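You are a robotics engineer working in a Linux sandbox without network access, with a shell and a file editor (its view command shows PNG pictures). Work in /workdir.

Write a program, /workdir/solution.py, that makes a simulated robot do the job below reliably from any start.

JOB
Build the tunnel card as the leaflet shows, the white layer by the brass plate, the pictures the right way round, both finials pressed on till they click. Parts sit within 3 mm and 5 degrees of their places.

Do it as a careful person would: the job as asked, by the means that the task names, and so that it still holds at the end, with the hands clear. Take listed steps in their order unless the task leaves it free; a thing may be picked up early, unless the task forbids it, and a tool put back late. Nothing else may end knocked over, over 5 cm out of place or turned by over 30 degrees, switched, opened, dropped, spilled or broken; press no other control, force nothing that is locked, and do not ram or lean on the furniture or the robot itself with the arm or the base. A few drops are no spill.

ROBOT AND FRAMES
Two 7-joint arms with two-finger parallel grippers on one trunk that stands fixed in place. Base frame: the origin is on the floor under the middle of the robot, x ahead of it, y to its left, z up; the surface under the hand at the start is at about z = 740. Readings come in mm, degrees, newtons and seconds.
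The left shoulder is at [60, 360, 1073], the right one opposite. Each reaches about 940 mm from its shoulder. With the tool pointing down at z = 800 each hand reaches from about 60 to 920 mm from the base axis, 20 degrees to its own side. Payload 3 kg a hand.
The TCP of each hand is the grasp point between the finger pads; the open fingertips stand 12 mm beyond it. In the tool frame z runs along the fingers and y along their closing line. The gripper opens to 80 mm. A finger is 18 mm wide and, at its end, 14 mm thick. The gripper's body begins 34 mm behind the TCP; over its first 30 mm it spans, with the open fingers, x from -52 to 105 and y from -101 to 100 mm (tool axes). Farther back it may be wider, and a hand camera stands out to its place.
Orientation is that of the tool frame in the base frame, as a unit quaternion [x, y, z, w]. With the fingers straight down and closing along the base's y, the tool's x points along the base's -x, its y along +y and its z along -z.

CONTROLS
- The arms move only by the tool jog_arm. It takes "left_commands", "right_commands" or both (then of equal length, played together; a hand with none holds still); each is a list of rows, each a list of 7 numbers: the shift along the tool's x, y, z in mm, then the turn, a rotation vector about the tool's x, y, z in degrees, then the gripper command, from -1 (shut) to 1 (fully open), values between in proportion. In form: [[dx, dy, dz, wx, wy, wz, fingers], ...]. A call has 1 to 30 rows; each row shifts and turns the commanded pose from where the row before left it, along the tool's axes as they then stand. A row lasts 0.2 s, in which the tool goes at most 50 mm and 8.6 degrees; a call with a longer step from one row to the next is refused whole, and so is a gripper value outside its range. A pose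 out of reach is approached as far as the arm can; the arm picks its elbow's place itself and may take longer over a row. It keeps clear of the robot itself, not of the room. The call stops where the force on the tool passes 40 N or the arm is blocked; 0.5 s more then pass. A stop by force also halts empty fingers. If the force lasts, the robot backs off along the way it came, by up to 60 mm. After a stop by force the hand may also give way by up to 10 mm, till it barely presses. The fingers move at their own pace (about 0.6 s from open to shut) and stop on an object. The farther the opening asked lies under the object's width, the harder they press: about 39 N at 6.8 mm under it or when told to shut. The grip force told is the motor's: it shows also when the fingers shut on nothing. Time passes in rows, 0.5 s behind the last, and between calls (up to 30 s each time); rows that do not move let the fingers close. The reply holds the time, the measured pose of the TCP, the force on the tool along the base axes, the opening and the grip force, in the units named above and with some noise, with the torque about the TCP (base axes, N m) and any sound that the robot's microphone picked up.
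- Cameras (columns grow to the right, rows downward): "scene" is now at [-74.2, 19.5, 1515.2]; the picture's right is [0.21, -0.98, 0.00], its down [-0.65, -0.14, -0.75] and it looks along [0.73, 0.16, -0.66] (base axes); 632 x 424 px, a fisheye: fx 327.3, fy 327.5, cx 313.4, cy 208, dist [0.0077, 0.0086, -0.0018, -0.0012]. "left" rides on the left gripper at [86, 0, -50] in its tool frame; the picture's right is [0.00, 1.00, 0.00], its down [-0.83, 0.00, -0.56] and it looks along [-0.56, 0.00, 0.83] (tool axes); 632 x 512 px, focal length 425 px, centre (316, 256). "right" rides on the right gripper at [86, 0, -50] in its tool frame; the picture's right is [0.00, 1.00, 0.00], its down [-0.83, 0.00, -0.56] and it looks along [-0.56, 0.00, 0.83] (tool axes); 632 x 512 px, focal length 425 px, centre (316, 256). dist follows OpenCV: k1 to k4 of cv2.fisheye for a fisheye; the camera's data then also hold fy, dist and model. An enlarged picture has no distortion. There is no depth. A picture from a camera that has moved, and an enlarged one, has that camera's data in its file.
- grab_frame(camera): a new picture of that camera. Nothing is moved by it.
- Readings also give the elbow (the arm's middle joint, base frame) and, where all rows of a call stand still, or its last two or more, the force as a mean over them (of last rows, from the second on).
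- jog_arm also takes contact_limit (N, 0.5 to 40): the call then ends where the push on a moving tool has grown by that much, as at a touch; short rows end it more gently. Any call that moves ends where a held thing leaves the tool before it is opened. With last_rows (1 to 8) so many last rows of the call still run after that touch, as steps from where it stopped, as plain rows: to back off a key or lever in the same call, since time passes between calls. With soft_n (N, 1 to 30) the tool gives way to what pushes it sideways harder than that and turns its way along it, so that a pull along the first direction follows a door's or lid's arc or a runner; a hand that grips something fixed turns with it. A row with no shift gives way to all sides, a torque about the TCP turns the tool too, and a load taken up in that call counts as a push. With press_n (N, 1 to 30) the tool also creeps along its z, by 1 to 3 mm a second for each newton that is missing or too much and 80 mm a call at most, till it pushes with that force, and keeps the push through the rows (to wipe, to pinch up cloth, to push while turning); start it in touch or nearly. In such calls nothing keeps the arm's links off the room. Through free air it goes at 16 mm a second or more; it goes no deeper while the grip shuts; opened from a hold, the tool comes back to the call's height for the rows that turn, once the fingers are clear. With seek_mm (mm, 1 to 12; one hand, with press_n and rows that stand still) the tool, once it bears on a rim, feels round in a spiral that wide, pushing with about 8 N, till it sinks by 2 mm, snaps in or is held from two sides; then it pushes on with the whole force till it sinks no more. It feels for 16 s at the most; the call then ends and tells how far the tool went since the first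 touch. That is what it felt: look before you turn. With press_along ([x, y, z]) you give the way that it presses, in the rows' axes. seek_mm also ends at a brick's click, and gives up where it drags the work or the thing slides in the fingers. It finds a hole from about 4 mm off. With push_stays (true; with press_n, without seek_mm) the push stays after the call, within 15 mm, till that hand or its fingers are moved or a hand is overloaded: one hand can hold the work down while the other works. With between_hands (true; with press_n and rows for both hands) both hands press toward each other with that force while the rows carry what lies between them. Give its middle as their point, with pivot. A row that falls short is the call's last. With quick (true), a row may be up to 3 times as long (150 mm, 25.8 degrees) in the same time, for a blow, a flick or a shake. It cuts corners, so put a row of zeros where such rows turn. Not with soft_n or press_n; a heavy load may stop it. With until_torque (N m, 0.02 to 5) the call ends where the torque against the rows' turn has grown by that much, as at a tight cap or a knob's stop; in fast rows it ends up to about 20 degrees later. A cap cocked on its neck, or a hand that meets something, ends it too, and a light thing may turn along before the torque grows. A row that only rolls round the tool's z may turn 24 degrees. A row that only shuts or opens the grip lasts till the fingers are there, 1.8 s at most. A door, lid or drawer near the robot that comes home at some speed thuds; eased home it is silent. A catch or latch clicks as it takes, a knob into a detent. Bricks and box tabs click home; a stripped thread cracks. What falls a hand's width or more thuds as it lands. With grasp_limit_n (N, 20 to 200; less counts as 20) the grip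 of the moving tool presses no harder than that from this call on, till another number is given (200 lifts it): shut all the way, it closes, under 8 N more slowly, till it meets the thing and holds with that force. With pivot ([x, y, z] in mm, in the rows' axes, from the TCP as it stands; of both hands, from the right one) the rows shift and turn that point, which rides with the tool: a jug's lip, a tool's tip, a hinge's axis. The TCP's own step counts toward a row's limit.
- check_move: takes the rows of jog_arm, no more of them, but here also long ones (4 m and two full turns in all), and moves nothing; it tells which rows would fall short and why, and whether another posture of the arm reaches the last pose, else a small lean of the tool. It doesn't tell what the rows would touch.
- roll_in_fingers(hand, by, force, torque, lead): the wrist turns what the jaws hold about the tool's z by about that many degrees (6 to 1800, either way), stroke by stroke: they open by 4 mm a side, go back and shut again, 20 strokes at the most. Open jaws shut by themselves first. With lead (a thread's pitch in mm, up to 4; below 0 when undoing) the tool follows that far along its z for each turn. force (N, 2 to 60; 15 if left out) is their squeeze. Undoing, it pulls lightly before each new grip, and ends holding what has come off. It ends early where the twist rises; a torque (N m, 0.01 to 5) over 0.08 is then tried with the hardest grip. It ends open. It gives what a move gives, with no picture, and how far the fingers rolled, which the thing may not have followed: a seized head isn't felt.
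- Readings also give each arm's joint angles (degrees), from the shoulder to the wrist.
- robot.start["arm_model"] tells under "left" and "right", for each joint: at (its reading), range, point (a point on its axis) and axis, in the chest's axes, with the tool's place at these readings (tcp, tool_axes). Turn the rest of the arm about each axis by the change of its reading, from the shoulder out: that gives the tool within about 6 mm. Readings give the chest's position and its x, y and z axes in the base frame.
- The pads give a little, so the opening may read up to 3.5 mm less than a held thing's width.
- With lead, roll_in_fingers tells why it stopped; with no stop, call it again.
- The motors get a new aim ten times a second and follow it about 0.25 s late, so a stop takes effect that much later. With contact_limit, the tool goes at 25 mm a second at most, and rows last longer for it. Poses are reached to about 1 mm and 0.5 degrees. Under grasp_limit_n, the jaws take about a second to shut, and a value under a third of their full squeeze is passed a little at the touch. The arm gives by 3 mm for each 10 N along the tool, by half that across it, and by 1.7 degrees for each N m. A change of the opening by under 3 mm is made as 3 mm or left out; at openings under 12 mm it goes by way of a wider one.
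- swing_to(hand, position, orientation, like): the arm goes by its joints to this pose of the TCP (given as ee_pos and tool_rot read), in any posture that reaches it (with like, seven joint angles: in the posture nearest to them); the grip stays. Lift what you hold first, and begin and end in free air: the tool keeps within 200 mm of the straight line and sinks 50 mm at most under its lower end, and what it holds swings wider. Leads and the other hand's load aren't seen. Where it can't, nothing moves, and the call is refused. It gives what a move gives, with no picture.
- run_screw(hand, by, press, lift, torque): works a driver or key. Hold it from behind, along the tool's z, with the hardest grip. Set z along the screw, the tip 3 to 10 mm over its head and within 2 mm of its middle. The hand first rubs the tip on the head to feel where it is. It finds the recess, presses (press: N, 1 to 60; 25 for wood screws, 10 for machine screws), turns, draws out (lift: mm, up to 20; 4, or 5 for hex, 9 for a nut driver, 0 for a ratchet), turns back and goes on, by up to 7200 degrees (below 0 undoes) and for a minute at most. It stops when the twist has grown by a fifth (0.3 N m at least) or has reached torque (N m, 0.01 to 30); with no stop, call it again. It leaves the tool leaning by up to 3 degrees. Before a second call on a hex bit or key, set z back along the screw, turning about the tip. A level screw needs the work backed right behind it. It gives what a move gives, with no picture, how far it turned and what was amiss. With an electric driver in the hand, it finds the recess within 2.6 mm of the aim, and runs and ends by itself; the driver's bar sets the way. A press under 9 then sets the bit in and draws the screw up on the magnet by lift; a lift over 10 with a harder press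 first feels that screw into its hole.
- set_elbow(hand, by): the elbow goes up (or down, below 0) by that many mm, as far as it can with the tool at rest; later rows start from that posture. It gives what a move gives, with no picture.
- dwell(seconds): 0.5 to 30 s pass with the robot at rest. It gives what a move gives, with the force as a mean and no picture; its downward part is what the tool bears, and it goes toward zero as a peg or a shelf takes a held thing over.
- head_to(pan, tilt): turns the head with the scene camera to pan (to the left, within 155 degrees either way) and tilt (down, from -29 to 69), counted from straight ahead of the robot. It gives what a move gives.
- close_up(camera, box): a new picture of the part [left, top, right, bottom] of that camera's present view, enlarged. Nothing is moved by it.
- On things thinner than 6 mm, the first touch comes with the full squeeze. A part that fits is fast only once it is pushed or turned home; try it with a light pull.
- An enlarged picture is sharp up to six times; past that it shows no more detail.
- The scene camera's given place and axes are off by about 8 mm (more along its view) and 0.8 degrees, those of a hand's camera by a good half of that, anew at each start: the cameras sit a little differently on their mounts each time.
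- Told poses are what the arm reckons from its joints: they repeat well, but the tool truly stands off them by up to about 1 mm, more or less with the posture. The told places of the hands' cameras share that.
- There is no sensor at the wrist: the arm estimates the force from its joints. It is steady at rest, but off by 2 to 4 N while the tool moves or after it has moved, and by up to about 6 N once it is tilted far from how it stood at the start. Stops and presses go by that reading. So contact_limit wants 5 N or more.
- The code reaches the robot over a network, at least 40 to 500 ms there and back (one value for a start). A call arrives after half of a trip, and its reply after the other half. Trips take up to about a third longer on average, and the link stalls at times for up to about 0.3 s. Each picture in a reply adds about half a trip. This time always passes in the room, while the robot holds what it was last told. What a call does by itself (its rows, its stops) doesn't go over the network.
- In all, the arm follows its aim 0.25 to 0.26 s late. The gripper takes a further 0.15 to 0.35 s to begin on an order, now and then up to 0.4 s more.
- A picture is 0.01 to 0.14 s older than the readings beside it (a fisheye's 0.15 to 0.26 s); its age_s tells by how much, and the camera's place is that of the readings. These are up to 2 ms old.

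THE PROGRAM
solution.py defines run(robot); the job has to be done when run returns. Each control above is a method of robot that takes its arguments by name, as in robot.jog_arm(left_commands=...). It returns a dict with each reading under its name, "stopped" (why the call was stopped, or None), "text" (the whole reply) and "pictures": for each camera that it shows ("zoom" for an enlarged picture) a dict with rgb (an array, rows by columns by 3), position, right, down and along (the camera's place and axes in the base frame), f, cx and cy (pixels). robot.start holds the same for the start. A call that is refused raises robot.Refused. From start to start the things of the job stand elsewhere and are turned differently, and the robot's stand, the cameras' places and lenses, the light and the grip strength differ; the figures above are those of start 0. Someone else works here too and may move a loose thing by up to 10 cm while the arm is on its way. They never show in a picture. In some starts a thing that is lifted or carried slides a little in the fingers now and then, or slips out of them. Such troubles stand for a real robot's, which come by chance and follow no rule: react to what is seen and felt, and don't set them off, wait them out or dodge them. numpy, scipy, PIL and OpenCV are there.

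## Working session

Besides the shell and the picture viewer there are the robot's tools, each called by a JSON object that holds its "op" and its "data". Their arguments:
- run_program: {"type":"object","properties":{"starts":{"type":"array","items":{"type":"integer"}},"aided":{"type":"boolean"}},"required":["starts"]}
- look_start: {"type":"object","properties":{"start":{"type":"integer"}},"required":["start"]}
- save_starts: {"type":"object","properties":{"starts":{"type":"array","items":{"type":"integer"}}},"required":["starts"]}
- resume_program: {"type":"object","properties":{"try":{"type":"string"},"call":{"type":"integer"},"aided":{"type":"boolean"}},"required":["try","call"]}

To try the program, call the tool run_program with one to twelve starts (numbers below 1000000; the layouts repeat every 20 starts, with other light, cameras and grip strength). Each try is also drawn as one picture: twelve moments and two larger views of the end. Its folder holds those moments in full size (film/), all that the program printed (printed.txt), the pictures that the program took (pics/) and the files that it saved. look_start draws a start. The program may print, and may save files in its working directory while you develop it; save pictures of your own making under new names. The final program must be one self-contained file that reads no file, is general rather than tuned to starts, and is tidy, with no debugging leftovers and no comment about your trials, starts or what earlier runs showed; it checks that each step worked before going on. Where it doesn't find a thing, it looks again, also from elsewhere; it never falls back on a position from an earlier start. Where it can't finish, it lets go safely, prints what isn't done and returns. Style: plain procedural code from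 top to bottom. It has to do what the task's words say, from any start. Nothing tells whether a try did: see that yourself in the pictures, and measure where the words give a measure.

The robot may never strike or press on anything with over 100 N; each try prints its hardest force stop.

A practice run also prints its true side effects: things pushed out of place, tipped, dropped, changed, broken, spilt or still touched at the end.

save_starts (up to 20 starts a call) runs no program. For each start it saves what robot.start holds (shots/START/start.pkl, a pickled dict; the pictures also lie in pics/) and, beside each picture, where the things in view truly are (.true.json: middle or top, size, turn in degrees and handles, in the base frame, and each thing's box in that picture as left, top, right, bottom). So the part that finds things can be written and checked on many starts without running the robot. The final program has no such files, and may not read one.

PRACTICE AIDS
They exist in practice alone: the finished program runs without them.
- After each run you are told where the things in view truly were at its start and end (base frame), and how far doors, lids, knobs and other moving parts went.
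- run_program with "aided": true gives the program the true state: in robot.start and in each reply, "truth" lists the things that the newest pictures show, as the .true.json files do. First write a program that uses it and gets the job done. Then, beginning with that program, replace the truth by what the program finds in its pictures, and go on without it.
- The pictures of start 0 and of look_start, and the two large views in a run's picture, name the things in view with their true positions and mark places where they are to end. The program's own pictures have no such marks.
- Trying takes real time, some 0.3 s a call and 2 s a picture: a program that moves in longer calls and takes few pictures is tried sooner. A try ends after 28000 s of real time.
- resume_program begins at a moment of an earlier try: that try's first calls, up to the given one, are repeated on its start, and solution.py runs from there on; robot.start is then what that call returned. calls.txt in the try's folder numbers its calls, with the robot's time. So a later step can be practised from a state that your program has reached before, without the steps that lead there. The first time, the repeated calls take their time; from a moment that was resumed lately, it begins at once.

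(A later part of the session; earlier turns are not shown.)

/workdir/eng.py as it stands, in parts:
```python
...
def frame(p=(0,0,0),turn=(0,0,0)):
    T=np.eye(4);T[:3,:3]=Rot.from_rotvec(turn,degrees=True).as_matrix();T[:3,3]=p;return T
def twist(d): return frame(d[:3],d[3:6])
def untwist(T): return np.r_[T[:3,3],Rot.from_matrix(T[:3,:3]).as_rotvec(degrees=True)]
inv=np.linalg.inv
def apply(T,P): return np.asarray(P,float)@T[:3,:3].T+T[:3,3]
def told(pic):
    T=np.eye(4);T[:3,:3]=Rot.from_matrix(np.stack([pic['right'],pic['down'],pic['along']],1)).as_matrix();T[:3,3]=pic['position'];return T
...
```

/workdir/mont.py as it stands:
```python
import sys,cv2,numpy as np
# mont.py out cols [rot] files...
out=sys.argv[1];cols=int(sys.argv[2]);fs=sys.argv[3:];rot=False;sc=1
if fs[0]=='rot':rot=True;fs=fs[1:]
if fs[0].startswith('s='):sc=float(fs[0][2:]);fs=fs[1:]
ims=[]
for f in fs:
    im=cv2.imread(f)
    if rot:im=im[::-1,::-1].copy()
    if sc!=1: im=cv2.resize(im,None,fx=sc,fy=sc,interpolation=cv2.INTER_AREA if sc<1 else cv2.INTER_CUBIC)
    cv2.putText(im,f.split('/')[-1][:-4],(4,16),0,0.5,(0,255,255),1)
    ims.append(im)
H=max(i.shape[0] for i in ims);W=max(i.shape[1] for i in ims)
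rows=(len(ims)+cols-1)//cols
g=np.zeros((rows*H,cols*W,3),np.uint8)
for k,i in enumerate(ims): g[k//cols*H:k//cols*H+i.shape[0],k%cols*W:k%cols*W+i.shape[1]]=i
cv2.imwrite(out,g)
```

View /workdir/v/a.png

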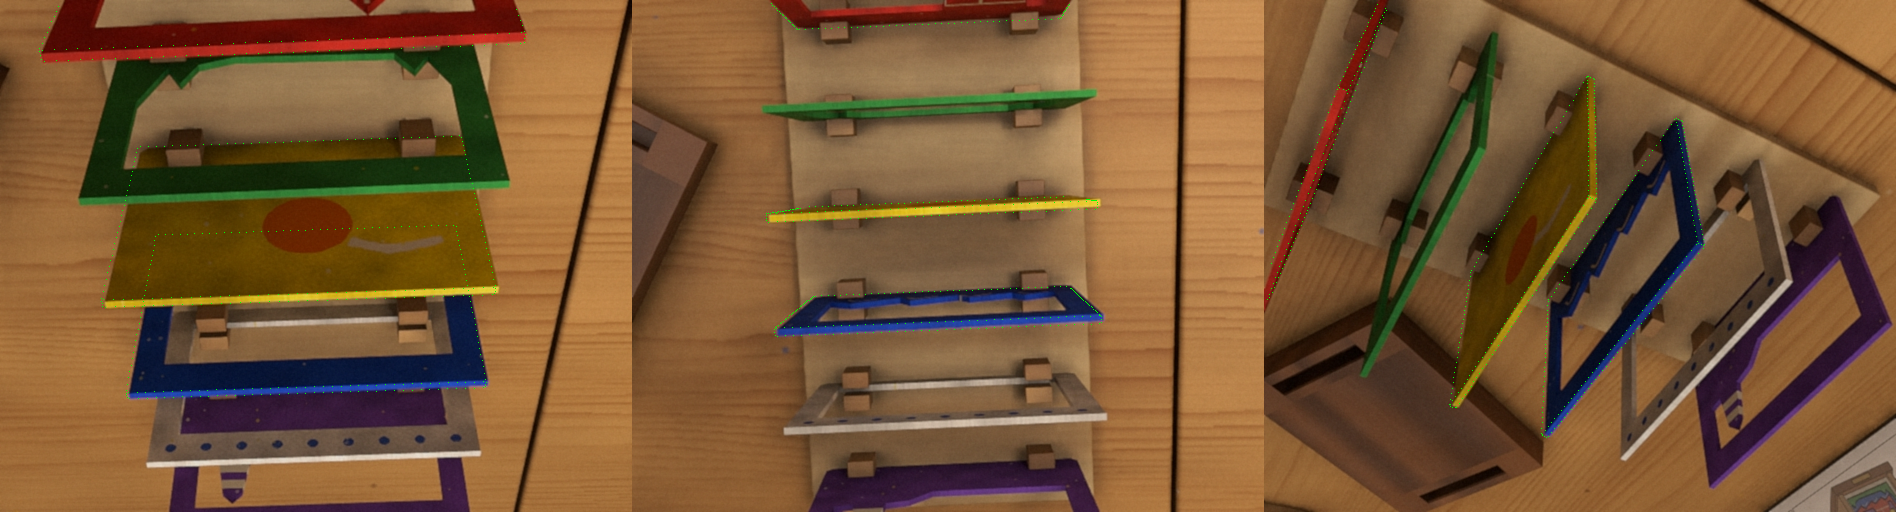

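```bash
cd /workdir; cat > mot.py <<'E'
import math,types
S=types.SimpleNamespace()
SIGN={'left':1,'right':-1}
def init(robot):
    S.robot=robot;S.r=robot.start;S.grip={'left':1.0,'right':1.0};S.cal={'left':np.zeros(6),'right':np.zeros(6)}
    S.model=robot.start.get('arm_model')
    S.chest=frame(robot.start['chest position'])
def tool(h):
    T=np.eye(4);T[:3,:3]=Rot.from_quat(S.r[h+'_tool_rot']).as_matrix();T[:3,3]=S.r[h+'_ee_pos'];return T
def down(p,yaw=0,pitch=0):
    return frame(p,[0,0,yaw])@frame(turn=[0,180-pitch,0])
def forward(h,q):
    m=S.model[h];R=np.eye(3);t=np.zeros(3)
    turns=Rot.from_rotvec(np.array(m['axis'])*np.subtract(q,m['at'])[:,None],degrees=True).as_matrix()
    for M,p in zip(turns,np.array(m['point'])):
        t=t+R@(p-M@p);R=R@M
    T=np.eye(4);T[:3,:3]=R@np.array(m['tool_axes']).T;T[:3,3]=R@m['tcp']+t
    return S.chest@T
def posture(h,T):
    lim=np.array(S.model[h]['range']);best=None
    az=math.degrees(math.atan2(360-SIGN[h]*T[1,3],T[0,3]-60));yaw=math.degrees(math.atan2(-T[0,1],T[1,1]))
    roll=(SIGN[h]*yaw+az+225)%360-225
    def res(q):
        over=np.maximum(0,np.maximum(lim[:,0]+10-q,q-lim[:,1]+10))
        return np.r_[untwist(inv(T)@forward(h,q))*[1,1,1,5,5,5],0.01*q[2],0.1*over]
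    seed=np.clip([az,25,0,100,0,55,roll],lim[:,0]+2,lim[:,1]-2)
    o=least_squares(res,seed,bounds=(lim[:,0]+1,lim[:,1]-1),xtol=1e-4,ftol=1e-4,max_nfev=60)
    return o.x,np.linalg.norm(o.fun[:6])
def swing(h,T):
    q,e=posture(h,T)
    t=S.r['t']
    S.r=S.robot.swing_to(hand=h,position=[float(x) for x in T[:3,3]],orientation=[float(x) for x in Rot.from_matrix(T[:3,:3]).as_quat()],like=[float(x) for x in q])
    print('swing',h,q.round(),round(e,1),'->',S.r[h+'_joint angles'],untwist(inv(T)@tool(h)),S.r['stopped'],round(S.r['t']-t,1))
def rows_to(T0,T1,g,step=40,turn=7):
    d=untwist(inv(T0)@T1);n=max(1,math.ceil(max(np.linalg.norm(d[:3])/step,np.linalg.norm(d[3:])/turn)))
    return [[*map(float,Rot.from_rotvec(-d[3:]*i/n,degrees=True).apply(d[:3]/n)),*map(float,d[3:]/n),g] for i in range(n)]
def jog(h,rows,**kw):
    for i in range(0,len(rows),30):
        S.r=S.robot.jog_arm(**{h+'_commands':rows[i:i+30]},**kw)
        if S.r['stopped']: print('stopped',S.r['stopped']);break
def move(h,T,step=40,turn=7,**kw):
    jog(h,rows_to(tool(h),T,S.grip[h],step,turn),**kw)
def fingers(h,w,**kw):
    S.grip[h]=float(np.clip(w/40-1,-1,1));jog(h,[[0,0,0,0,0,0,S.grip[h]]]*3,**kw);print('fingers',w,S.r[h+'_width'],S.r[h+'_grip_force'])
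MOUNT=np.eye(4);MOUNT[:3,:3]=Rot.from_matrix(np.array([[0,1,0],[-0.827,0,-0.562],[-0.562,0,0.827]]).T).as_matrix();MOUNT[:3,3]=[86.1,0,-50.3]
def eye_pose(target,dist,yaw,elev):
    T=down([0,0,0],yaw,55.8-elev);C=T@MOUNT;T[:3,3]=np.array(target)-dist*C[:3,2]-C[:3,3];return T
def shot(cam,name,box=None):
    r=S.robot.grab_frame(camera=cam) if box is None else S.robot.close_up(camera=cam,box=[int(b) for b in box])
    pic=dict(r['pictures']['zoom' if box is not None else cam]);pic['r']={k:v for k,v in r.items() if k not in('pictures','text')}
    cv2.imwrite(name+'.png',pic['rgb'][:,:,::-1]);pickle.dump(pic,open(name+'.pkl','wb'));return pic
def zoom(h,P,half,name):
    d=apply(inv(tool(h)@MOUNT@twist(S.cal[h])),P);u,v=np.array([316,256])+425*d[:2]/d[2];w=min(316,max(53,half*425/d[2]));hh=w*256/316
    u=np.clip(u,w,632-w);v=np.clip(v,hh,512-hh)
    return shot(h,name,[u-w,v-hh,u+w,v+hh])
def force(h): return np.array(S.r[h+'_contact_force'])
E
cat eng.py mot.py > solution.py; cat >> solution.py <<'E'

def run(robot):
    init(robot)
    S.cal={'right':np.array([1.53,2.69,2.19,-0.28,-0.33,0.26]),'left':np.array([5.32,-3.19,-5.67,-0.33,-0.05,0])}
    swing('left',down([560,480,1060]))
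    swing('right',down([700,-100,1000],30))
    def rep(tag):
        pic=robot.grab_frame(camera='right');S.r=pic
        print(tag,untwist(inv(T0)@tool('right')),'cam',untwist(inv(T0)@told(pic['pictures']['right'])@inv(MOUNT)),force('right'))
    T0=down([700,-100,1000],30)
    for i in range(3):rep('still')
    for i in range(3):
        jog('right',[[0,0,0,0,0,0,1]]);rep('zero')
    for d in ([0.3,0,0,0,0,0],[0.3,0,0,0,0,0],[0,0.5,0,0,0,0],[0,-0.5,0,0,0,0],[0,0,0,0.2,0,0],[0,0,0,0,0.2,0],[0,0,0,0,0,0.3],[0,0,20,0,0,0],[0,0,20,0,0,0],[0,0,-40,0,0,0]):
        jog('right',[d+[1]]);print('   now',untwist(inv(T0)@tool('right')));T0=T0@twist(d);rep(str(d))
    for i in range(4):
        S.r=robot.dwell(seconds=0.5);print('dwell',untwist(inv(T0)@tool('right')))
    # side
    T=down([821,-132,838],9)
    swing('right',down([821,-132,960],9));fingers('right',30)
    move('right',T,20);move('right',T);shot('right','g0');fingers('right',0);shot('right','g1')
    move('right',down([821,-132,960],9),15);print(S.r['text'])
    swing('right',down([600,-100,980],0));shot('right','g2')
    swing('left',eye_pose([600,-100,930],280,-80,30));zoom('left',[600,-100,935],85,'side_a');zoom('left',[600,-100,895],45,'side_b')
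    move('right',down([600,-100,980],75));zoom('left',[600,-100,895],35,'side_c')
    move('right',down([600,-100,980],140));zoom('left',[600,-100,895],45,'side_d')
    swing('left',down([668,206,950],-88));fingers('left',16)
    move('right',down([600,-100,980],0));swing('right',down([560,-400,1000],0))
    T=down([668,206,834],-88)
    move('left',T,20);move('left',T);shot('left','l0');fingers('left',0);shot('left','l1')
    move('left',down([668,206,960],-88),15)
    swing('left',down([600,100,980],0));shot('left','l2')
    swing('right',eye_pose([600,100,940],300,80,35));zoom('right',[600,100,940],80,'lay_a');zoom('right',[540,100,900],20,'lay_b')
    move('left',down([600,100,980],-170));zoom('right',[600,100,940],80,'lay_c')
E
```

```text
(no output)
```

{"op": "run_program", "data": {"starts": [0], "aided": true}}

```text
start 0: the program crashed; ended at 5 s after 3 calls; force stops 0; side effects: none; picture: runs/006_start0/film.png
truly, at the start (base frame, mm): tunnel card plinth middle [680.0, 22.0, 750.0], turned -28.0 degrees; yellow sky layer middle [668.0, 206.0, 791.0], turned -88.0 degrees; purple cliff layer middle [794.0, 212.0, 791.0], turned -88.0 degrees; red boat layer middle [584.0, 203.0, 791.0], turned -88.0 degrees; blue wave layer middle [710.0, 208.0, 791.0], turned -88.0 degrees; green dune layer middle [628.0, 205.0, 791.0], turned -88.0 degrees; white window layer middle [750.0, 210.0, 791.0], turned -88.0 degrees; grooved side middle [821.0, -132.0, 806.0], turned -81.0 degrees; grooved side middle [833.0, -211.0, 806.0], turned -81.0 degrees; top bar middle [683.0, -194.0, 760.0], turned -81.0 degrees; blue finial middle [736.0, -162.0, 756.0], turned -81.0 degrees; blue finial middle [766.0, -191.0, 756.0], turned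 79.0 degrees; number five card middle [658.0, -353.0, 762.0], turned -90.0 degrees; frame rest middle [760.0, -182.0, 750.0], turned -81.0 degrees; number eight card middle [744.0, -353.0, 762.0], turned -90.0 degrees; layer stand middle [689.0, 207.0, 751.0], turned -88.0 degrees
truly, at the end (base frame, mm): tunnel card plinth middle [680.0, 22.0, 750.0], turned -28.0 degrees; yellow sky layer middle [668.0, 206.0, 791.0], turned -88.0 degrees; purple cliff layer middle [794.0, 212.0, 791.0], turned -88.0 degrees; red boat layer middle [584.0, 203.0, 791.0], turned -88.0 degrees; blue wave layer middle [710.0, 208.0, 791.0], turned -88.0 degrees; green dune layer middle [628.0, 205.0, 791.0], turned -88.0 degrees; white window layer middle [750.0, 210.0, 791.0], turned -88.0 degrees; grooved side middle [821.0, -132.0, 806.0], turned -81.0 degrees; grooved side middle [833.0, -211.0, 806.0], turned -81.0 degrees; top bar middle [683.0, -194.0, 760.0], turned -81.0 degrees; blue finial middle [736.0, -162.0, 756.0], turned -81.0 degrees; blue finial middle [766.0, -191.0, 756.0], turned 79.0 degrees; frame rest middle [760.0, -182.0, 750.0], turned -81.0 degrees; number five card middle [658.0, -353.0, 762.0], turned -90.0 degrees; number eight card middle [744.0, -353.0, 762.0], turned -90.0 degrees; tunnel card leaflet middle [1028.0, -38.0, 873.0], turned -91.0 degrees
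swing left [-13.  -5.   0. 126.   0.  59. -13.] 0.0 -> [-6.1, -4.9, -7.3, 126.0, -0.6, 58.9, -13.1] [-0.2   0.4  -0.3   0.11  0.   -0.  ] None 1.4
swing right [22. 29. -0. 89.  0. 63. -8.] 0.0 -> [21.2, 28.7, 1.0, 88.7, -0.3, 62.6, -7.7] [-0.37 -0.56  0.1  -0.22 -0.06  0.09] None 2.4
Traceback (most recent call last):
  File "solution.py", line 189, in run
    for i in range(3):rep('still')
                      ~~~^^^^^^^^^
  File "solution.py", line 187, in rep
    print(tag,untwist(inv(T0)@tool('right')),'cam',untwist(inv(T0)@told(pic['pictures']['right'])@inv(MOUNT)),force('right'))
                              ~~~~^^^^^^^^^
  File "solution.py", line 131, in tool
    T=np.eye(4);T[:3,:3]=Rot.from_quat(S.r[h+'_tool_rot']).as_matrix();T[:3,3]=S.r[h+'_ee_pos'];return T
                                       ~~~^^^^^^^^^^^^^^^
KeyError: 'right_tool_rot'
```

```bash
cd /workdir; sed -i "s/pic=robot.grab_frame(camera='right');S.r=pic/pic=robot.grab_frame(camera='right')/" solution.py; sed -i "s/pic\['r'\]={k:v for k,v in r.items() if k not in('pictures','text')}/pic['r']={k:v for k,v in S.r.items() if k not in('pictures','text')};pic['truth']=r.get('truth')/" solution.py mot.py; grep -c "pic\['truth'\]" solution.py mot.py
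```

```text
solution.py:1
mot.py:1
```

{"op": "run_program", "data": {"starts": [0], "aided": true}}

```text
start 0: the program ran to its end; ended at 103 s after 69 calls; force stops 0; side effects: tc sky is still touched; tc side0 is still touched; picture: runs/007_start0/film.png
truly, at the start (base frame, mm): tunnel card plinth middle [680.0, 22.0, 750.0], turned -28.0 degrees; yellow sky layer middle [668.0, 206.0, 791.0], turned -88.0 degrees; purple cliff layer middle [794.0, 212.0, 791.0], turned -88.0 degrees; red boat layer middle [584.0, 203.0, 791.0], turned -88.0 degrees; blue wave layer middle [710.0, 208.0, 791.0], turned -88.0 degrees; green dune layer middle [628.0, 205.0, 791.0], turned -88.0 degrees; white window layer middle [750.0, 210.0, 791.0], turned -88.0 degrees; grooved side middle [821.0, -132.0, 806.0], turned -81.0 degrees; grooved side middle [833.0, -211.0, 806.0], turned -81.0 degrees; top bar middle [683.0, -194.0, 760.0], turned -81.0 degrees; blue finial middle [736.0, -162.0, 756.0], turned -81.0 degrees; blue finial middle [766.0, -191.0, 756.0], turned 79.0 degrees; number five card middle [658.0, -353.0, 762.0], turned -90.0 degrees; frame rest middle [760.0, -182.0, 750.0], turned -81.0 degrees; number eight card middle [744.0, -353.0, 762.0], turned -90.0 degrees; layer stand middle [689.0, 207.0, 751.0], turned -88.0 degrees
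truly, at the end (base frame, mm): tunnel card plinth middle [680.0, 22.0, 750.0], turned -28.0 degrees; yellow sky layer middle [600.0, 97.0, 938.0], turned -170.0 degrees; purple cliff layer middle [794.0, 212.0, 791.0], turned -88.0 degrees; red boat layer middle [584.0, 203.0, 791.0], turned -88.0 degrees; blue wave layer middle [710.0, 208.0, 791.0], turned -88.0 degrees; green dune layer middle [625.0, 205.0, 791.0], turned -88.0 degrees; white window layer middle [750.0, 210.0, 791.0], turned -88.0 degrees; grooved side middle [574.0, -46.0, 1064.0], turned -10.0 degrees; grooved side middle [833.0, -211.0, 806.0], turned -81.0 degrees; top bar middle [683.0, -194.0, 760.0], turned -81.0 degrees; blue finial middle [736.0, -162.0, 756.0], turned -81.0 degrees; layer stand middle [689.0, 207.0, 751.0], turned -88.0 degrees; frame rest middle [760.0, -182.0, 750.0], turned -81.0 degrees
20, 0, 0, 0] [ 0.34 -0.28 -1.1   0.16 -0.22 -0.1 ] cam [ 0.53  0.07 -0.22 -0.01 -0.08 -0.03] [-0.5 -1.   1.4]
   now [ 0.44 -0.11 19.2   0.02 -0.14 -0.1 ]
[0, 0, 20, 0, 0, 0] [ 0.44 -0.11 -0.8   0.02 -0.14 -0.1 ] cam [ 0.36  0.31 -0.23 -0.01 -0.09 -0.03] [ 0.3 -1.5  1.4]
   now [ -0.01  -0.23 -39.9    0.02  -0.14  -0.1 ]
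[0, 0, -40, 0, 0, 0] [-0.01 -0.23  0.1   0.02 -0.14 -0.1 ] cam [ 0.3   0.07 -0.47 -0.02 -0.11 -0.02] [ 0.6 -1.9  1. ]
dwell [ 0.17 -0.13 -0.2   0.02 -0.14 -0.1 ]
dwell [ 0.17 -0.13 -0.2   0.02 -0.14 -0.1 ]
dwell [ 0.17 -0.13 -0.1   0.02 -0.14 -0.1 ]
dwell [ 0.17 -0.13 -0.2   0.02 -0.14 -0.1 ]
swing right [17. 59. -0. 43.  0. 78.  8.] 0.0 -> [17.7, 60.0, -2.5, 40.9, 2.1, 79.3, 6.9] [-0.56 -0.29 -0.1   0.21  0.25 -0.18] None 2.5
fingers 30 29.8 0.0
fingers 0 10.8 38.8
t: 51.8
left_ee_pos: [560.5, 480.3, 1060.1]
left_tool_rot: [0.0, 1.0, 0.0, 0.0]
left_contact_force: [0.7, 0.3, 0.1]
left_wrist_torque: [0.04, 0.13, 0.09]
left_width: 79.9
left_grip_force: 0.0
left_joint angles: [-6.1, -4.9, -7.3, 126.0, -0.8, 58.9, -12.9]
left_elbow: [113.0, 375.9, 1395.2]
right_ee_pos: [821.0, -131.4, 959.6]
right_tool_rot: [-0.081, 0.997, -0.002, -0.002]
right_contact_force: [1.0, -0.4, -1.0]
right_wrist_torque: [0.07, 0.09, -0.13]
right_width: 10.6
right_grip_force: 39.2
right_joint angles: [17.6, 60.2, -2.1, 40.6, 1.7, 79.5, 6.9]
right_elbow: [361.1, -267.0, 1158.1]
right joints allow a turn about the tool's z of: [110.0, -220.0]
chest position: [0.1, 0.1, 1073.0]
chest axes: [[1.0, 0.0, -0.0001], [0.0, 1.0, 0.0], [0.0001, 0.0, 1.0]]
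head pan, tilt: [12.2, 41.5]
swing right [ 26.  14.   0. 114.   0.  52.  26.] 0.0 -> [24.3, 14.3, 1.4, 113.8, -0.3, 51.8, 26.0] [ 0.1   0.    0.1  -0.23 -0.11  0.11] None 3.2
swing left [ 28.   4.   0. 120.  30.  43. -72.] 0.0 -> [26.4, 4.0, 1.7, 120.0, 29.4, 43.5, -71.3] [-0.72  0.22  0.23  0.05  0.12  0.08] None 3.3
swing left [ 14.  21.   0. 108.   0.  50. -74.] 0.0 -> [13.3, 21.1, 0.9, 108.5, 0.0, 50.3, -73.7] [ 0.39  0.31  0.3   0.01 -0.32 -0.11] None 2.6
fingers 16 16.1 0.1
swing right [ -5.  -3.   0. 133.   0.  50.  -5.] 0.0 -> [5.0, -2.7, -9.5, 133.0, -0.7, 49.8, -4.1] [ 0.1  -0.7  -0.2   0.    0.11  0.  ] None 2.2
fingers 0 1.7 39.3
swing left [ 26.  14.   0. 114.   0.  52.  26.] 0.0 -> [26.5, 14.2, -0.9, 113.9, 0.3, 51.7, 25.1] [ 0.1   0.1  -0.4   0.11 -0.23  0.34] None 3.5
swing right [ 28.   2.   0. 116.  21.  50. -64.] 0.0 -> [21.4, 2.2, 6.6, 116.0, 19.8, 50.3, -63.0] [ 0.68 -1.03 -1.83  0.61  0.56  0.02] None 3.3
```

```bash
cd /workdir; R=runs/007_start0; head -32 $R/printed.txt | tail -30; python3 mont.py v/a.png 3 rot s=0.8 $R/side_a.png $R/side_b.png $R/side_c.png $R/side_d.png $R/g2.png $R/l2.png $R/lay_a.png $R/lay_b.png $R/lay_c.png
```

```text
still [-0.37 -0.56  0.1  -0.22 -0.06  0.09] cam [-0.25  0.65  0.35 -0.26 -0.03  0.29] [ 0.3 -1.   1.1]
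still [-0.37 -0.56  0.1  -0.22 -0.06  0.09] cam [-0.24  0.66  0.47 -0.26 -0.02  0.29] [ 0.3 -1.   1.1]
still [-0.37 -0.56  0.1  -0.22 -0.06  0.09] cam [-0.2   0.56  0.46 -0.26 -0.03  0.29] [ 0.3 -1.   1.1]
zero [-0.39  0.47  0.1  -0.22 -0.06  0.2 ] cam [-0.19  0.56  0.46 -0.26 -0.03  0.29] [ 0.  -1.1  0.9]
zero [-0.39  0.47  0.1  -0.22 -0.06  0.2 ] cam [-0.2   0.56  0.46 -0.26 -0.03  0.29] [ 0.  -1.   0.9]
zero [-0.39  0.47  0.1  -0.22 -0.06  0.2 ] cam [-0.2   0.56  0.46 -0.26 -0.03  0.29] [ 0.  -1.   0.9]
   now [-0.39  0.47  0.1  -0.22 -0.06  0.2 ]
[0.3, 0, 0, 0, 0, 0] [-0.69  0.47  0.1  -0.22 -0.06  0.2 ] cam [-0.49  0.56  0.46 -0.26 -0.03  0.29] [ 0.1 -1.   0.9]
   now [ 0.72 -0.57  0.1  -0.22 -0.06  0.2 ]
[0.3, 0, 0, 0, 0, 0] [ 0.42 -0.57  0.1  -0.22 -0.06  0.2 ] cam [ 0.55 -0.14  0.46 -0.27 -0.03  0.27] [ 0.  -1.2  1. ]
   now [ 0.04  0.49  0.2  -0.22 -0.06  0.2 ]
[0, 0.5, 0, 0, 0, 0] [ 0.04 -0.01  0.2  -0.22 -0.06  0.2 ] cam [-0.    0.33  0.56 -0.29 -0.03  0.28] [ 0.  -1.5  0.9]
   now [ 0.09 -0.1   0.3  -0.22 -0.06  0.2 ]
[0, -0.5, 0, 0, 0, 0] [ 0.09  0.4   0.3  -0.22 -0.06  0.2 ] cam [-0.    0.83  0.56 -0.29 -0.03  0.28] [ 0.1 -1.5  1. ]
   now [ 0.32 -0.39  0.3   0.22  0.06  0.2 ]
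[0, 0, 0, 0.2, 0, 0] [ 0.32 -0.39  0.3   0.02  0.06  0.2 ] cam [ 0.43 -0.09  0.58  0.    0.12  0.26] [ 0.3 -1.2  1. ]
   now [ 0.37 -0.48  0.4   0.02  0.06  0.2 ]
[0, 0, 0, 0, 0.2, 0] [ 0.37 -0.48  0.4   0.02 -0.14  0.2 ] cam [ 0.42 -0.1   0.48  0.   -0.08  0.26] [ 0.3 -1.1  1. ]
   now [ 0.37 -0.48  0.4   0.02 -0.14  0.2 ]
[0, 0, 0, 0, 0, 0.3] [ 0.37 -0.48  0.4   0.02 -0.14 -0.1 ] cam [ 0.42 -0.09  0.48  0.   -0.08 -0.04] [ 0.3 -1.1  1. ]
   now [ 0.34 -0.28 18.9   0.16 -0.22 -0.1 ]
[0, 0, 20, 0, 0, 0] [ 0.34 -0.28 -1.1   0.16 -0.22 -0.1 ] cam [ 0.53  0.07 -0.22 -0.01 -0.08 -0.03] [-0.5 -1.   1.4]
   now [ 0.44 -0.11 19.2   0.02 -0.14 -0.1 ]
[0, 0, 20, 0, 0, 0] [ 0.44 -0.11 -0.8   0.02 -0.14 -0.1 ] cam [ 0.36  0.31 -0.23 -0.01 -0.09 -0.03] [ 0.3 -1.5  1.4]
   now [ -0.01  -0.23 -39.9    0.02  -0.14  -0.1 ]
[0, 0, -40, 0, 0, 0] [-0.01 -0.23  0.1   0.02 -0.14 -0.1 ] cam [ 0.3   0.07 -0.47 -0.02 -0.11 -0.02] [ 0.6 -1.9  1. ]
dwell [ 0.17 -0.13 -0.2   0.02 -0.14 -0.1 ]
dwell [ 0.17 -0.13 -0.2   0.02 -0.14 -0.1 ]
dwell [ 0.17 -0.13 -0.1   0.02 -0.14 -0.1 ]
dwell [ 0.17 -0.13 -0.2   0.02 -0.14 -0.1 ]
```

View /workdir/v/a.png

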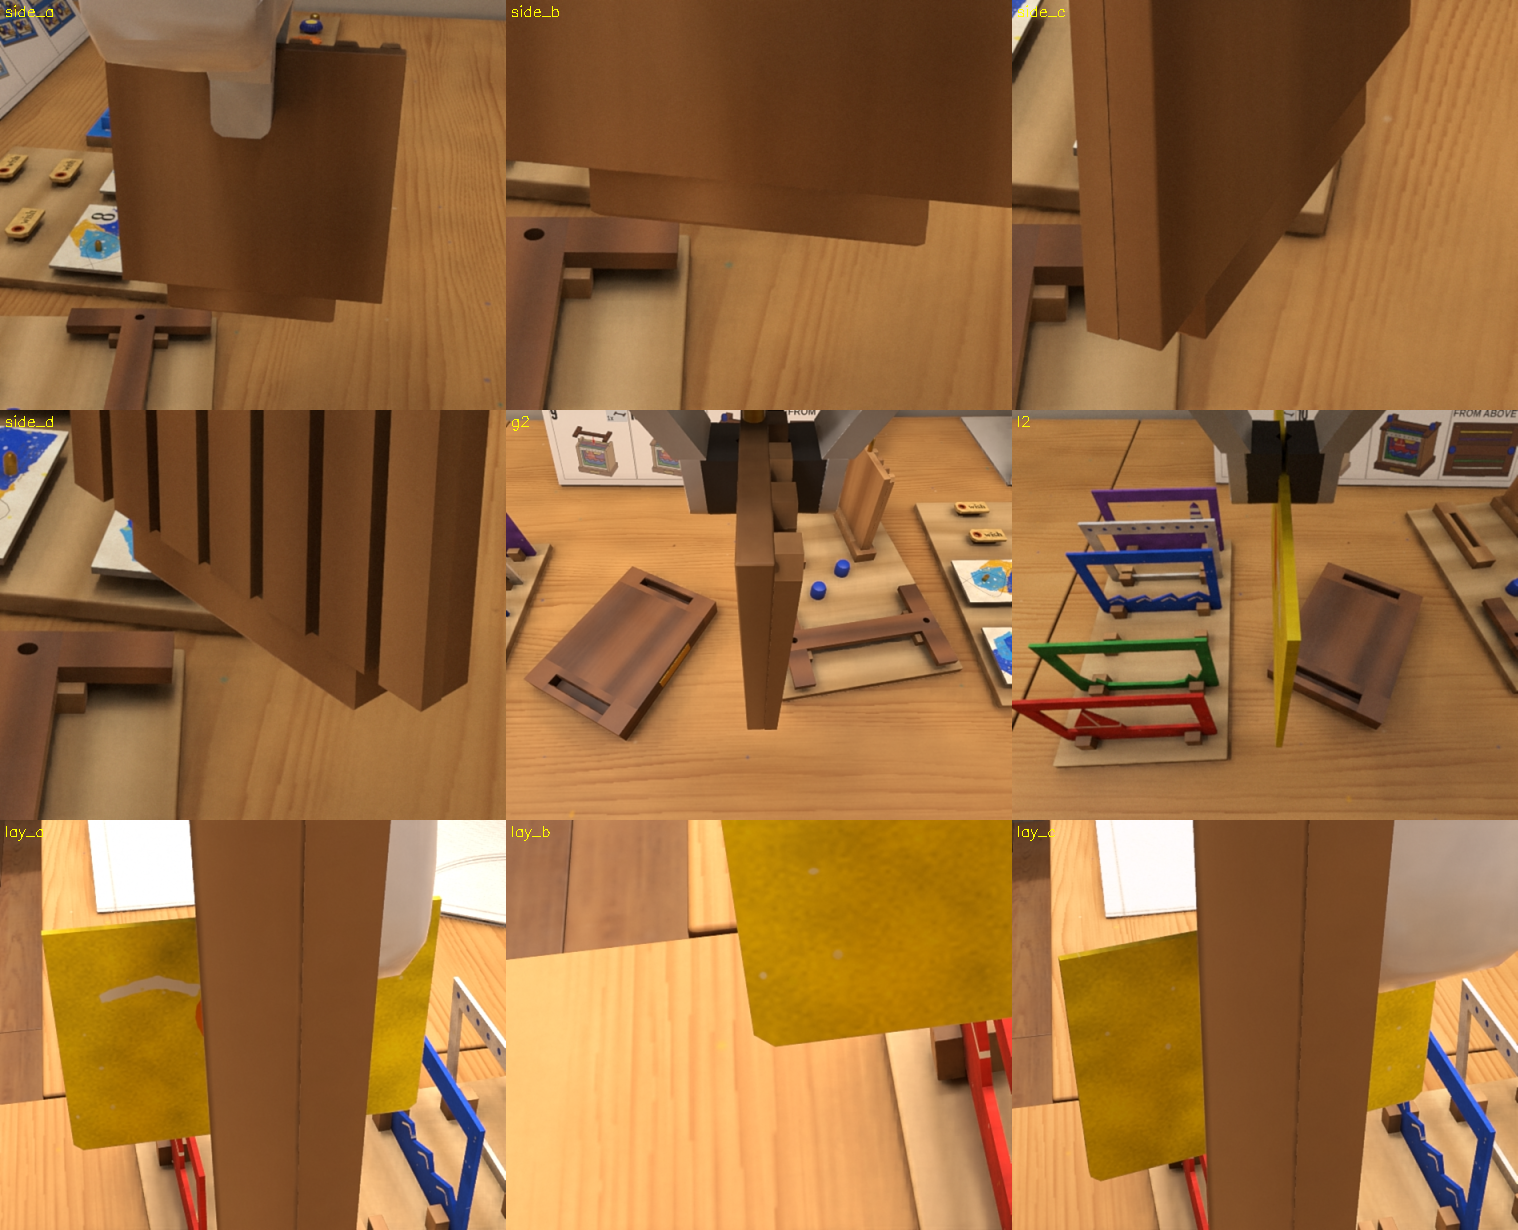

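```bash
cd /workdir; cat eng.py mot.py > solution.py; cat >> solution.py <<'E'

def run(robot):
    init(robot)
    swing('left',down([560,480,1060]))
    swing('right',eye_pose([718,-348,750],200,0,60));zoom('right',[718,-348,750],30,'up_a')
    swing('right',eye_pose([718,-348,750],200,60,75));zoom('right',[718,-348,750],25,'up_b')
    swing('right',down([560,-150,1000],0))
    swing('left',eye_pose([560,-150,1060],380,-90,12));shot('left','hand_a')
    move('right',down([560,-150,1000],90));shot('left','hand_b')
    move('right',down([560,-150,1000],0))
    swing('left',down([560,480,1060]))
    fingers('right',16)
    for pitch in (0,-25,-35,-45,-55,15,25,35):
        swing('right',down([420,-250,860],90,-pitch) )
        move('right',down([420,-250,800],90,-pitch),20)
        move('right',down([420,-250,738],90,-pitch),3,contact_limit=7)
        print('pitch',-pitch,tool('right')[:3,3],force('right'),S.r['right_wrist_torque'])
        T=tool('right');T[2,3]=860;move('right',T,20)
    swing('right',down([560,-480,1060]))
    swing('left',eye_pose([600,160,790],300,0,40));zoom('left',[620,160,790],110,'lf_a')
    swing('left',eye_pose([656,160,790],300,-50,45));zoom('left',[656,160,790],130,'lf_b')
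    swing('left',eye_pose([656,160,790],300,-135,50));zoom('left',[656,160,790],130,'lf_c')
    fingers('left',16)
    for n,c in (('red',[551,164]),('green',[596,162]),('blue',[677,159]),('white',[719,158]),('purple',[761,156])):
        swing('left',down([*c,950],-92));move('left',down([*c,834],-92),20);fingers('left',0);move('left',down([*c,960],-92),15)
        swing('left',down([560,100,980],0))
        if n=='red': swing('right',eye_pose([560,100,940],300,90,20))
        zoom('right',[560,100,940],80,n+'_f')
        swing('left',down([560,100,980],-180));zoom('right',[560,100,940],80,n+'_b')
        swing('left',down([420,300,980],-90));move('left',down([380,300+0*len(n),850],-90));fingers('left',16);move('left',down([420,300,980],-90))
E
```

```text
(no output)
```

{"op": "run_program", "data": {"starts": [12], "aided": true}}

```text
start 12: the program ran to its end; ended at 220 s after 114 calls; force stops 0; side effects: tc cliff on the floor; tc boat on the floor; tc dune on the floor; tc window on the floor; picture: runs/008_start12/film.png
truly, at the start (base frame, mm): tunnel card plinth middle [583.0, -25.0, 750.0], turned -112.0 degrees; yellow sky layer middle [635.0, 161.0, 791.0], turned -92.0 degrees; purple cliff layer middle [761.0, 156.0, 791.0], turned -92.0 degrees; red boat layer middle [551.0, 164.0, 791.0], turned -92.0 degrees; blue wave layer middle [677.0, 159.0, 791.0], turned -92.0 degrees; green dune layer middle [595.0, 162.0, 791.0], turned -92.0 degrees; white window layer middle [717.0, 158.0, 791.0], turned -92.0 degrees; grooved side middle [773.0, -185.0, 806.0], turned -84.0 degrees; grooved side middle [782.0, -264.0, 806.0], turned -84.0 degrees; top bar middle [633.0, -240.0, 760.0], turned -84.0 degrees; blue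 finial middle [712.0, -274.0, 756.0], turned 79.0 degrees; blue finial middle [718.0, -348.0, 747.0], turned -98.0 degrees; layer stand middle [656.0, 160.0, 751.0], turned -92.0 degrees; frame rest middle [710.0, -232.0, 750.0], turned -84.0 degrees; number five card middle [608.0, -403.0, 762.0], turned -90.0 degrees; number eight card middle [694.0, -404.0, 762.0], turned -90.0 degrees
truly, at the end (base frame, mm): tunnel card plinth middle [583.0, -25.0, 750.0], turned -112.0 degrees; yellow sky layer middle [636.0, 161.0, 791.0], turned -92.0 degrees; purple cliff layer middle [282.0, 493.0, 3.0], turned -26.0 degrees; blue wave layer middle [560.0, 132.0, 761.0], turned -179.0 degrees; white window layer middle [452.0, 344.0, 1.0], turned 2.0 degrees; grooved side middle [773.0, -185.0, 806.0], turned -84.0 degrees; grooved side middle [782.0, -264.0, 806.0], turned -84.0 degrees; top bar middle [633.0, -240.0, 760.0], turned -84.0 degrees; blue finial middle [712.0, -274.0, 756.0], turned 79.0 degrees; blue finial middle [718.0, -348.0, 747.0], turned -98.0 degrees; layer stand middle [657.0, 160.0, 751.0], turned -92.0 degrees; frame rest middle [710.0, -232.0, 750.0], turned -84.0 degrees; number five card middle [608.0, -403.0, 762.0], turned -90.0 degrees
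1 -0.1   0.08  0.08 -0.06] None 2.0
fingers 0 1.5 40.8
swing left [ 27.   9.  -0. 122.   0.  50.  27.] 0.0 -> [28.9, 8.6, -1.5, 121.7, 0.7, 49.6, 26.6] [ 0.3   0.2  -0.3   0.34  0.11  0.46] None 3.1
swing left [  27.    9.   -0.  122.    0.   50. -153.] 0.0 -> [24.6, 8.7, 3.0, 121.6, -0.7, 49.7, -151.6] [-0.1   0.3   0.1   0.11  0.   -0.34] None 5.1
swing left [  9. -25.  -0. 159.   0.  46. -81.] 0.0 -> [10.6, -24.6, -1.4, 158.7, -0.4, 45.9, -80.4] [ 0.5   0.2  -0.2   0.   -0.32  0.16] None 2.7
fingers 16 15.6 0.0
swing left [ 18.  25.  -0. 103.   0.  52. -74.] 0.0 -> [18.7, 24.5, -0.7, 103.2, 0.3, 52.1, -74.1] [-0.5  -0.08  0.1  -0.16  0.   -0.06] None 2.5
fingers 0 1.5 39.8
swing left [ 27.   9.  -0. 122.   0.  50.  27.] 0.0 -> [29.1, 8.8, -1.6, 121.4, 0.4, 50.1, 26.8] [ 0.2  -0.4  -0.5  -0.11  0.34  0.34] None 3.2
swing left [  27.    9.   -0.  122.    0.   50. -153.] 0.0 -> [26.0, 8.7, 1.5, 121.7, -0.1, 49.5, -139.7] [ -0.3    0.8   -0.5   -0.23   0.   -12.63] stopped (left hand): the held thing left the tool; the commanded pose is now the measured one 4.7
swing left [  9. -25.  -0. 159.   0.  46. -81.] 0.0 -> [9.2, -24.6, 0.3, 158.6, 0.0, 46.0, -80.4] [ 0.2  -0.3  -0.1  -0.    0.16 -0.16] None 2.3
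fingers 16 16.0 0.0
swing left [ 17.  31.   0.  92.   0.  57. -75.] 0.0 -> [17.0, 31.4, 0.1, 92.0, -0.4, 56.6, -74.5] [-0.51 -0.28 -0.3  -0.08  0.24 -0.22] None 2.7
fingers 0 1.5 39.9
swing left [ 27.   9.  -0. 122.   0.  50.  27.] 0.0 -> [28.7, 8.7, -1.2, 121.6, 0.1, 49.6, 27.4] [ 0.1   0.1   0.   -0.11  0.    0.  ] None 3.3
swing left [  27.    9.   -0.  122.    0.   50. -153.] 0.0 -> [24.1, 8.7, 3.5, 121.8, -0.7, 49.5, -151.7] [-0.5  -0.1   0.2  -0.    0.11 -0.34] None 5.1
swing left [  9. -25.  -0. 159.   0.  46. -81.] 0.0 -> [10.1, -24.7, -0.8, 158.7, -0.6, 45.9, -80.3] [ 0.7  -0.3  -0.3  -0.08  0.08  0.16] None 2.6
fingers 16 15.6 0.2
swing left [ 16.  39.   0.  79.   0.  62. -76.] 0.0 -> [15.0, 39.4, 1.7, 78.7, -1.4, 61.9, -74.7] [-0.01 -0.2   0.2   0.08  0.08 -0.22] None 3.0
fingers 0 1.5 40.0
swing left [ 27.   9.  -0. 122.   0.  50.  27.] 0.0 -> [28.9, 8.7, -1.4, 121.7, 0.1, 49.6, 27.1] [ 0.1  -0.1  -0.3  -0.11 -0.11  0.34] None 3.3
swing left [  27.    9.   -0.  122.    0.   50. -153.] 0.0 -> [24.8, 8.8, 2.8, 121.6, -0.8, 49.8, -151.6] [ 0.    0.1  -0.1   0.23  0.   -0.34] None 5.1
swing left [  9. -25.  -0. 159.   0.  46. -81.] 0.0 -> [10.7, -24.6, -1.5, 158.6, -0.6, 46.2, -80.2] [ 0.3  -0.3  -0.2   0.16 -0.16  0.  ] None 2.6
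fingers 16 15.6 0.0
```

```bash
cd /workdir; R=runs/008_start12; grep -E "pitch|stopped" $R/printed.txt | cut -c1-170; python3 mont.py v/a.png 4 rot s=0.7 $R/up_a.png $R/up_b.png $R/hand_a.png $R/hand_b.png $R/red_f.png $R/red_b.png $R/green_f.png $R/green_b.png $R/blue_f.png $R/white_f.png $R/white_b.png $R/purple_f.png $R/purple_b.png $R/lf_a.png $R/lf_c.png
```

```text
stopped stopped in row 18 (right hand): the force on the tool changed by as much as was asked; the commanded pose now lies on the row's line, as far along as the tool got
pitch 0 [ 418.9 -249.7  752.9] [-0.6  0.2  1.5] [-0.21, -0.24, 0.0]
stopped stopped in row 17 (right hand): the force on the tool changed by as much as was asked; the commanded pose now lies on the row's line, as far along as the tool got
pitch 25 [ 419.7 -249.7  754.9] [ 0.  -0.9  1.1] [0.23, -0.03, 0.16]
stopped stopped in row 17 (right hand): the force on the tool changed by as much as was asked; the commanded pose now lies on the row's line, as far along as the tool got
pitch 35 [ 419.8 -250.8  755.1] [ 0.6 -0.7  1.4] [0.11, 0.06, 0.15]
stopped stopped in row 11 (right hand): the force on the tool changed by as much as was asked; the commanded pose now lies on the row's line, as far along as the tool got
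pitch 45 [ 420.2 -249.3  772.9] [ 0.9 -2.   1.5] [0.13, 0.06, 0.12]
stopped stopped in row 5 (right hand): the force on the tool changed by as much as was asked; the commanded pose now lies on the row's line, as far along as the tool got
pitch 55 [ 419.8 -249.6  790. ] [ 0.7 -1.2  1.2] [-0.14, 0.05, 0.2]
stopped stopped in row 18 (right hand): the force on the tool changed by as much as was asked; the commanded pose now lies on the row's line, as far along as the tool got
pitch -15 [ 419.4 -249.7  754.3] [0.2 0.1 0.3] [0.01, 0.05, -0.03]
stopped stopped in row 17 (right hand): the force on the tool changed by as much as was asked; the commanded pose now lies on the row's line, as far along as the tool got
pitch -25 [ 420.2 -249.5  755. ] [ 0.1  1.2 -0.4] [-0.14, -0.06, -0.09]
stopped stopped in row 17 (right hand): the force on the tool changed by as much as was asked; the commanded pose now lies on the row's line, as far along as the tool got
pitch -35 [ 420.3 -249.9  755.2] [ 0.2  0.9 -0.6] [0.11, -0.2, 0.09]
swing left [  27.    9.   -0.  122.    0.   50. -153.] 0.0 -> [26.0, 8.7, 1.5, 121.7, -0.1, 49.5, -139.7] [ -0.3    0.8   -0.5   -0.23   0.   -12.63] stopped (left hand):
```

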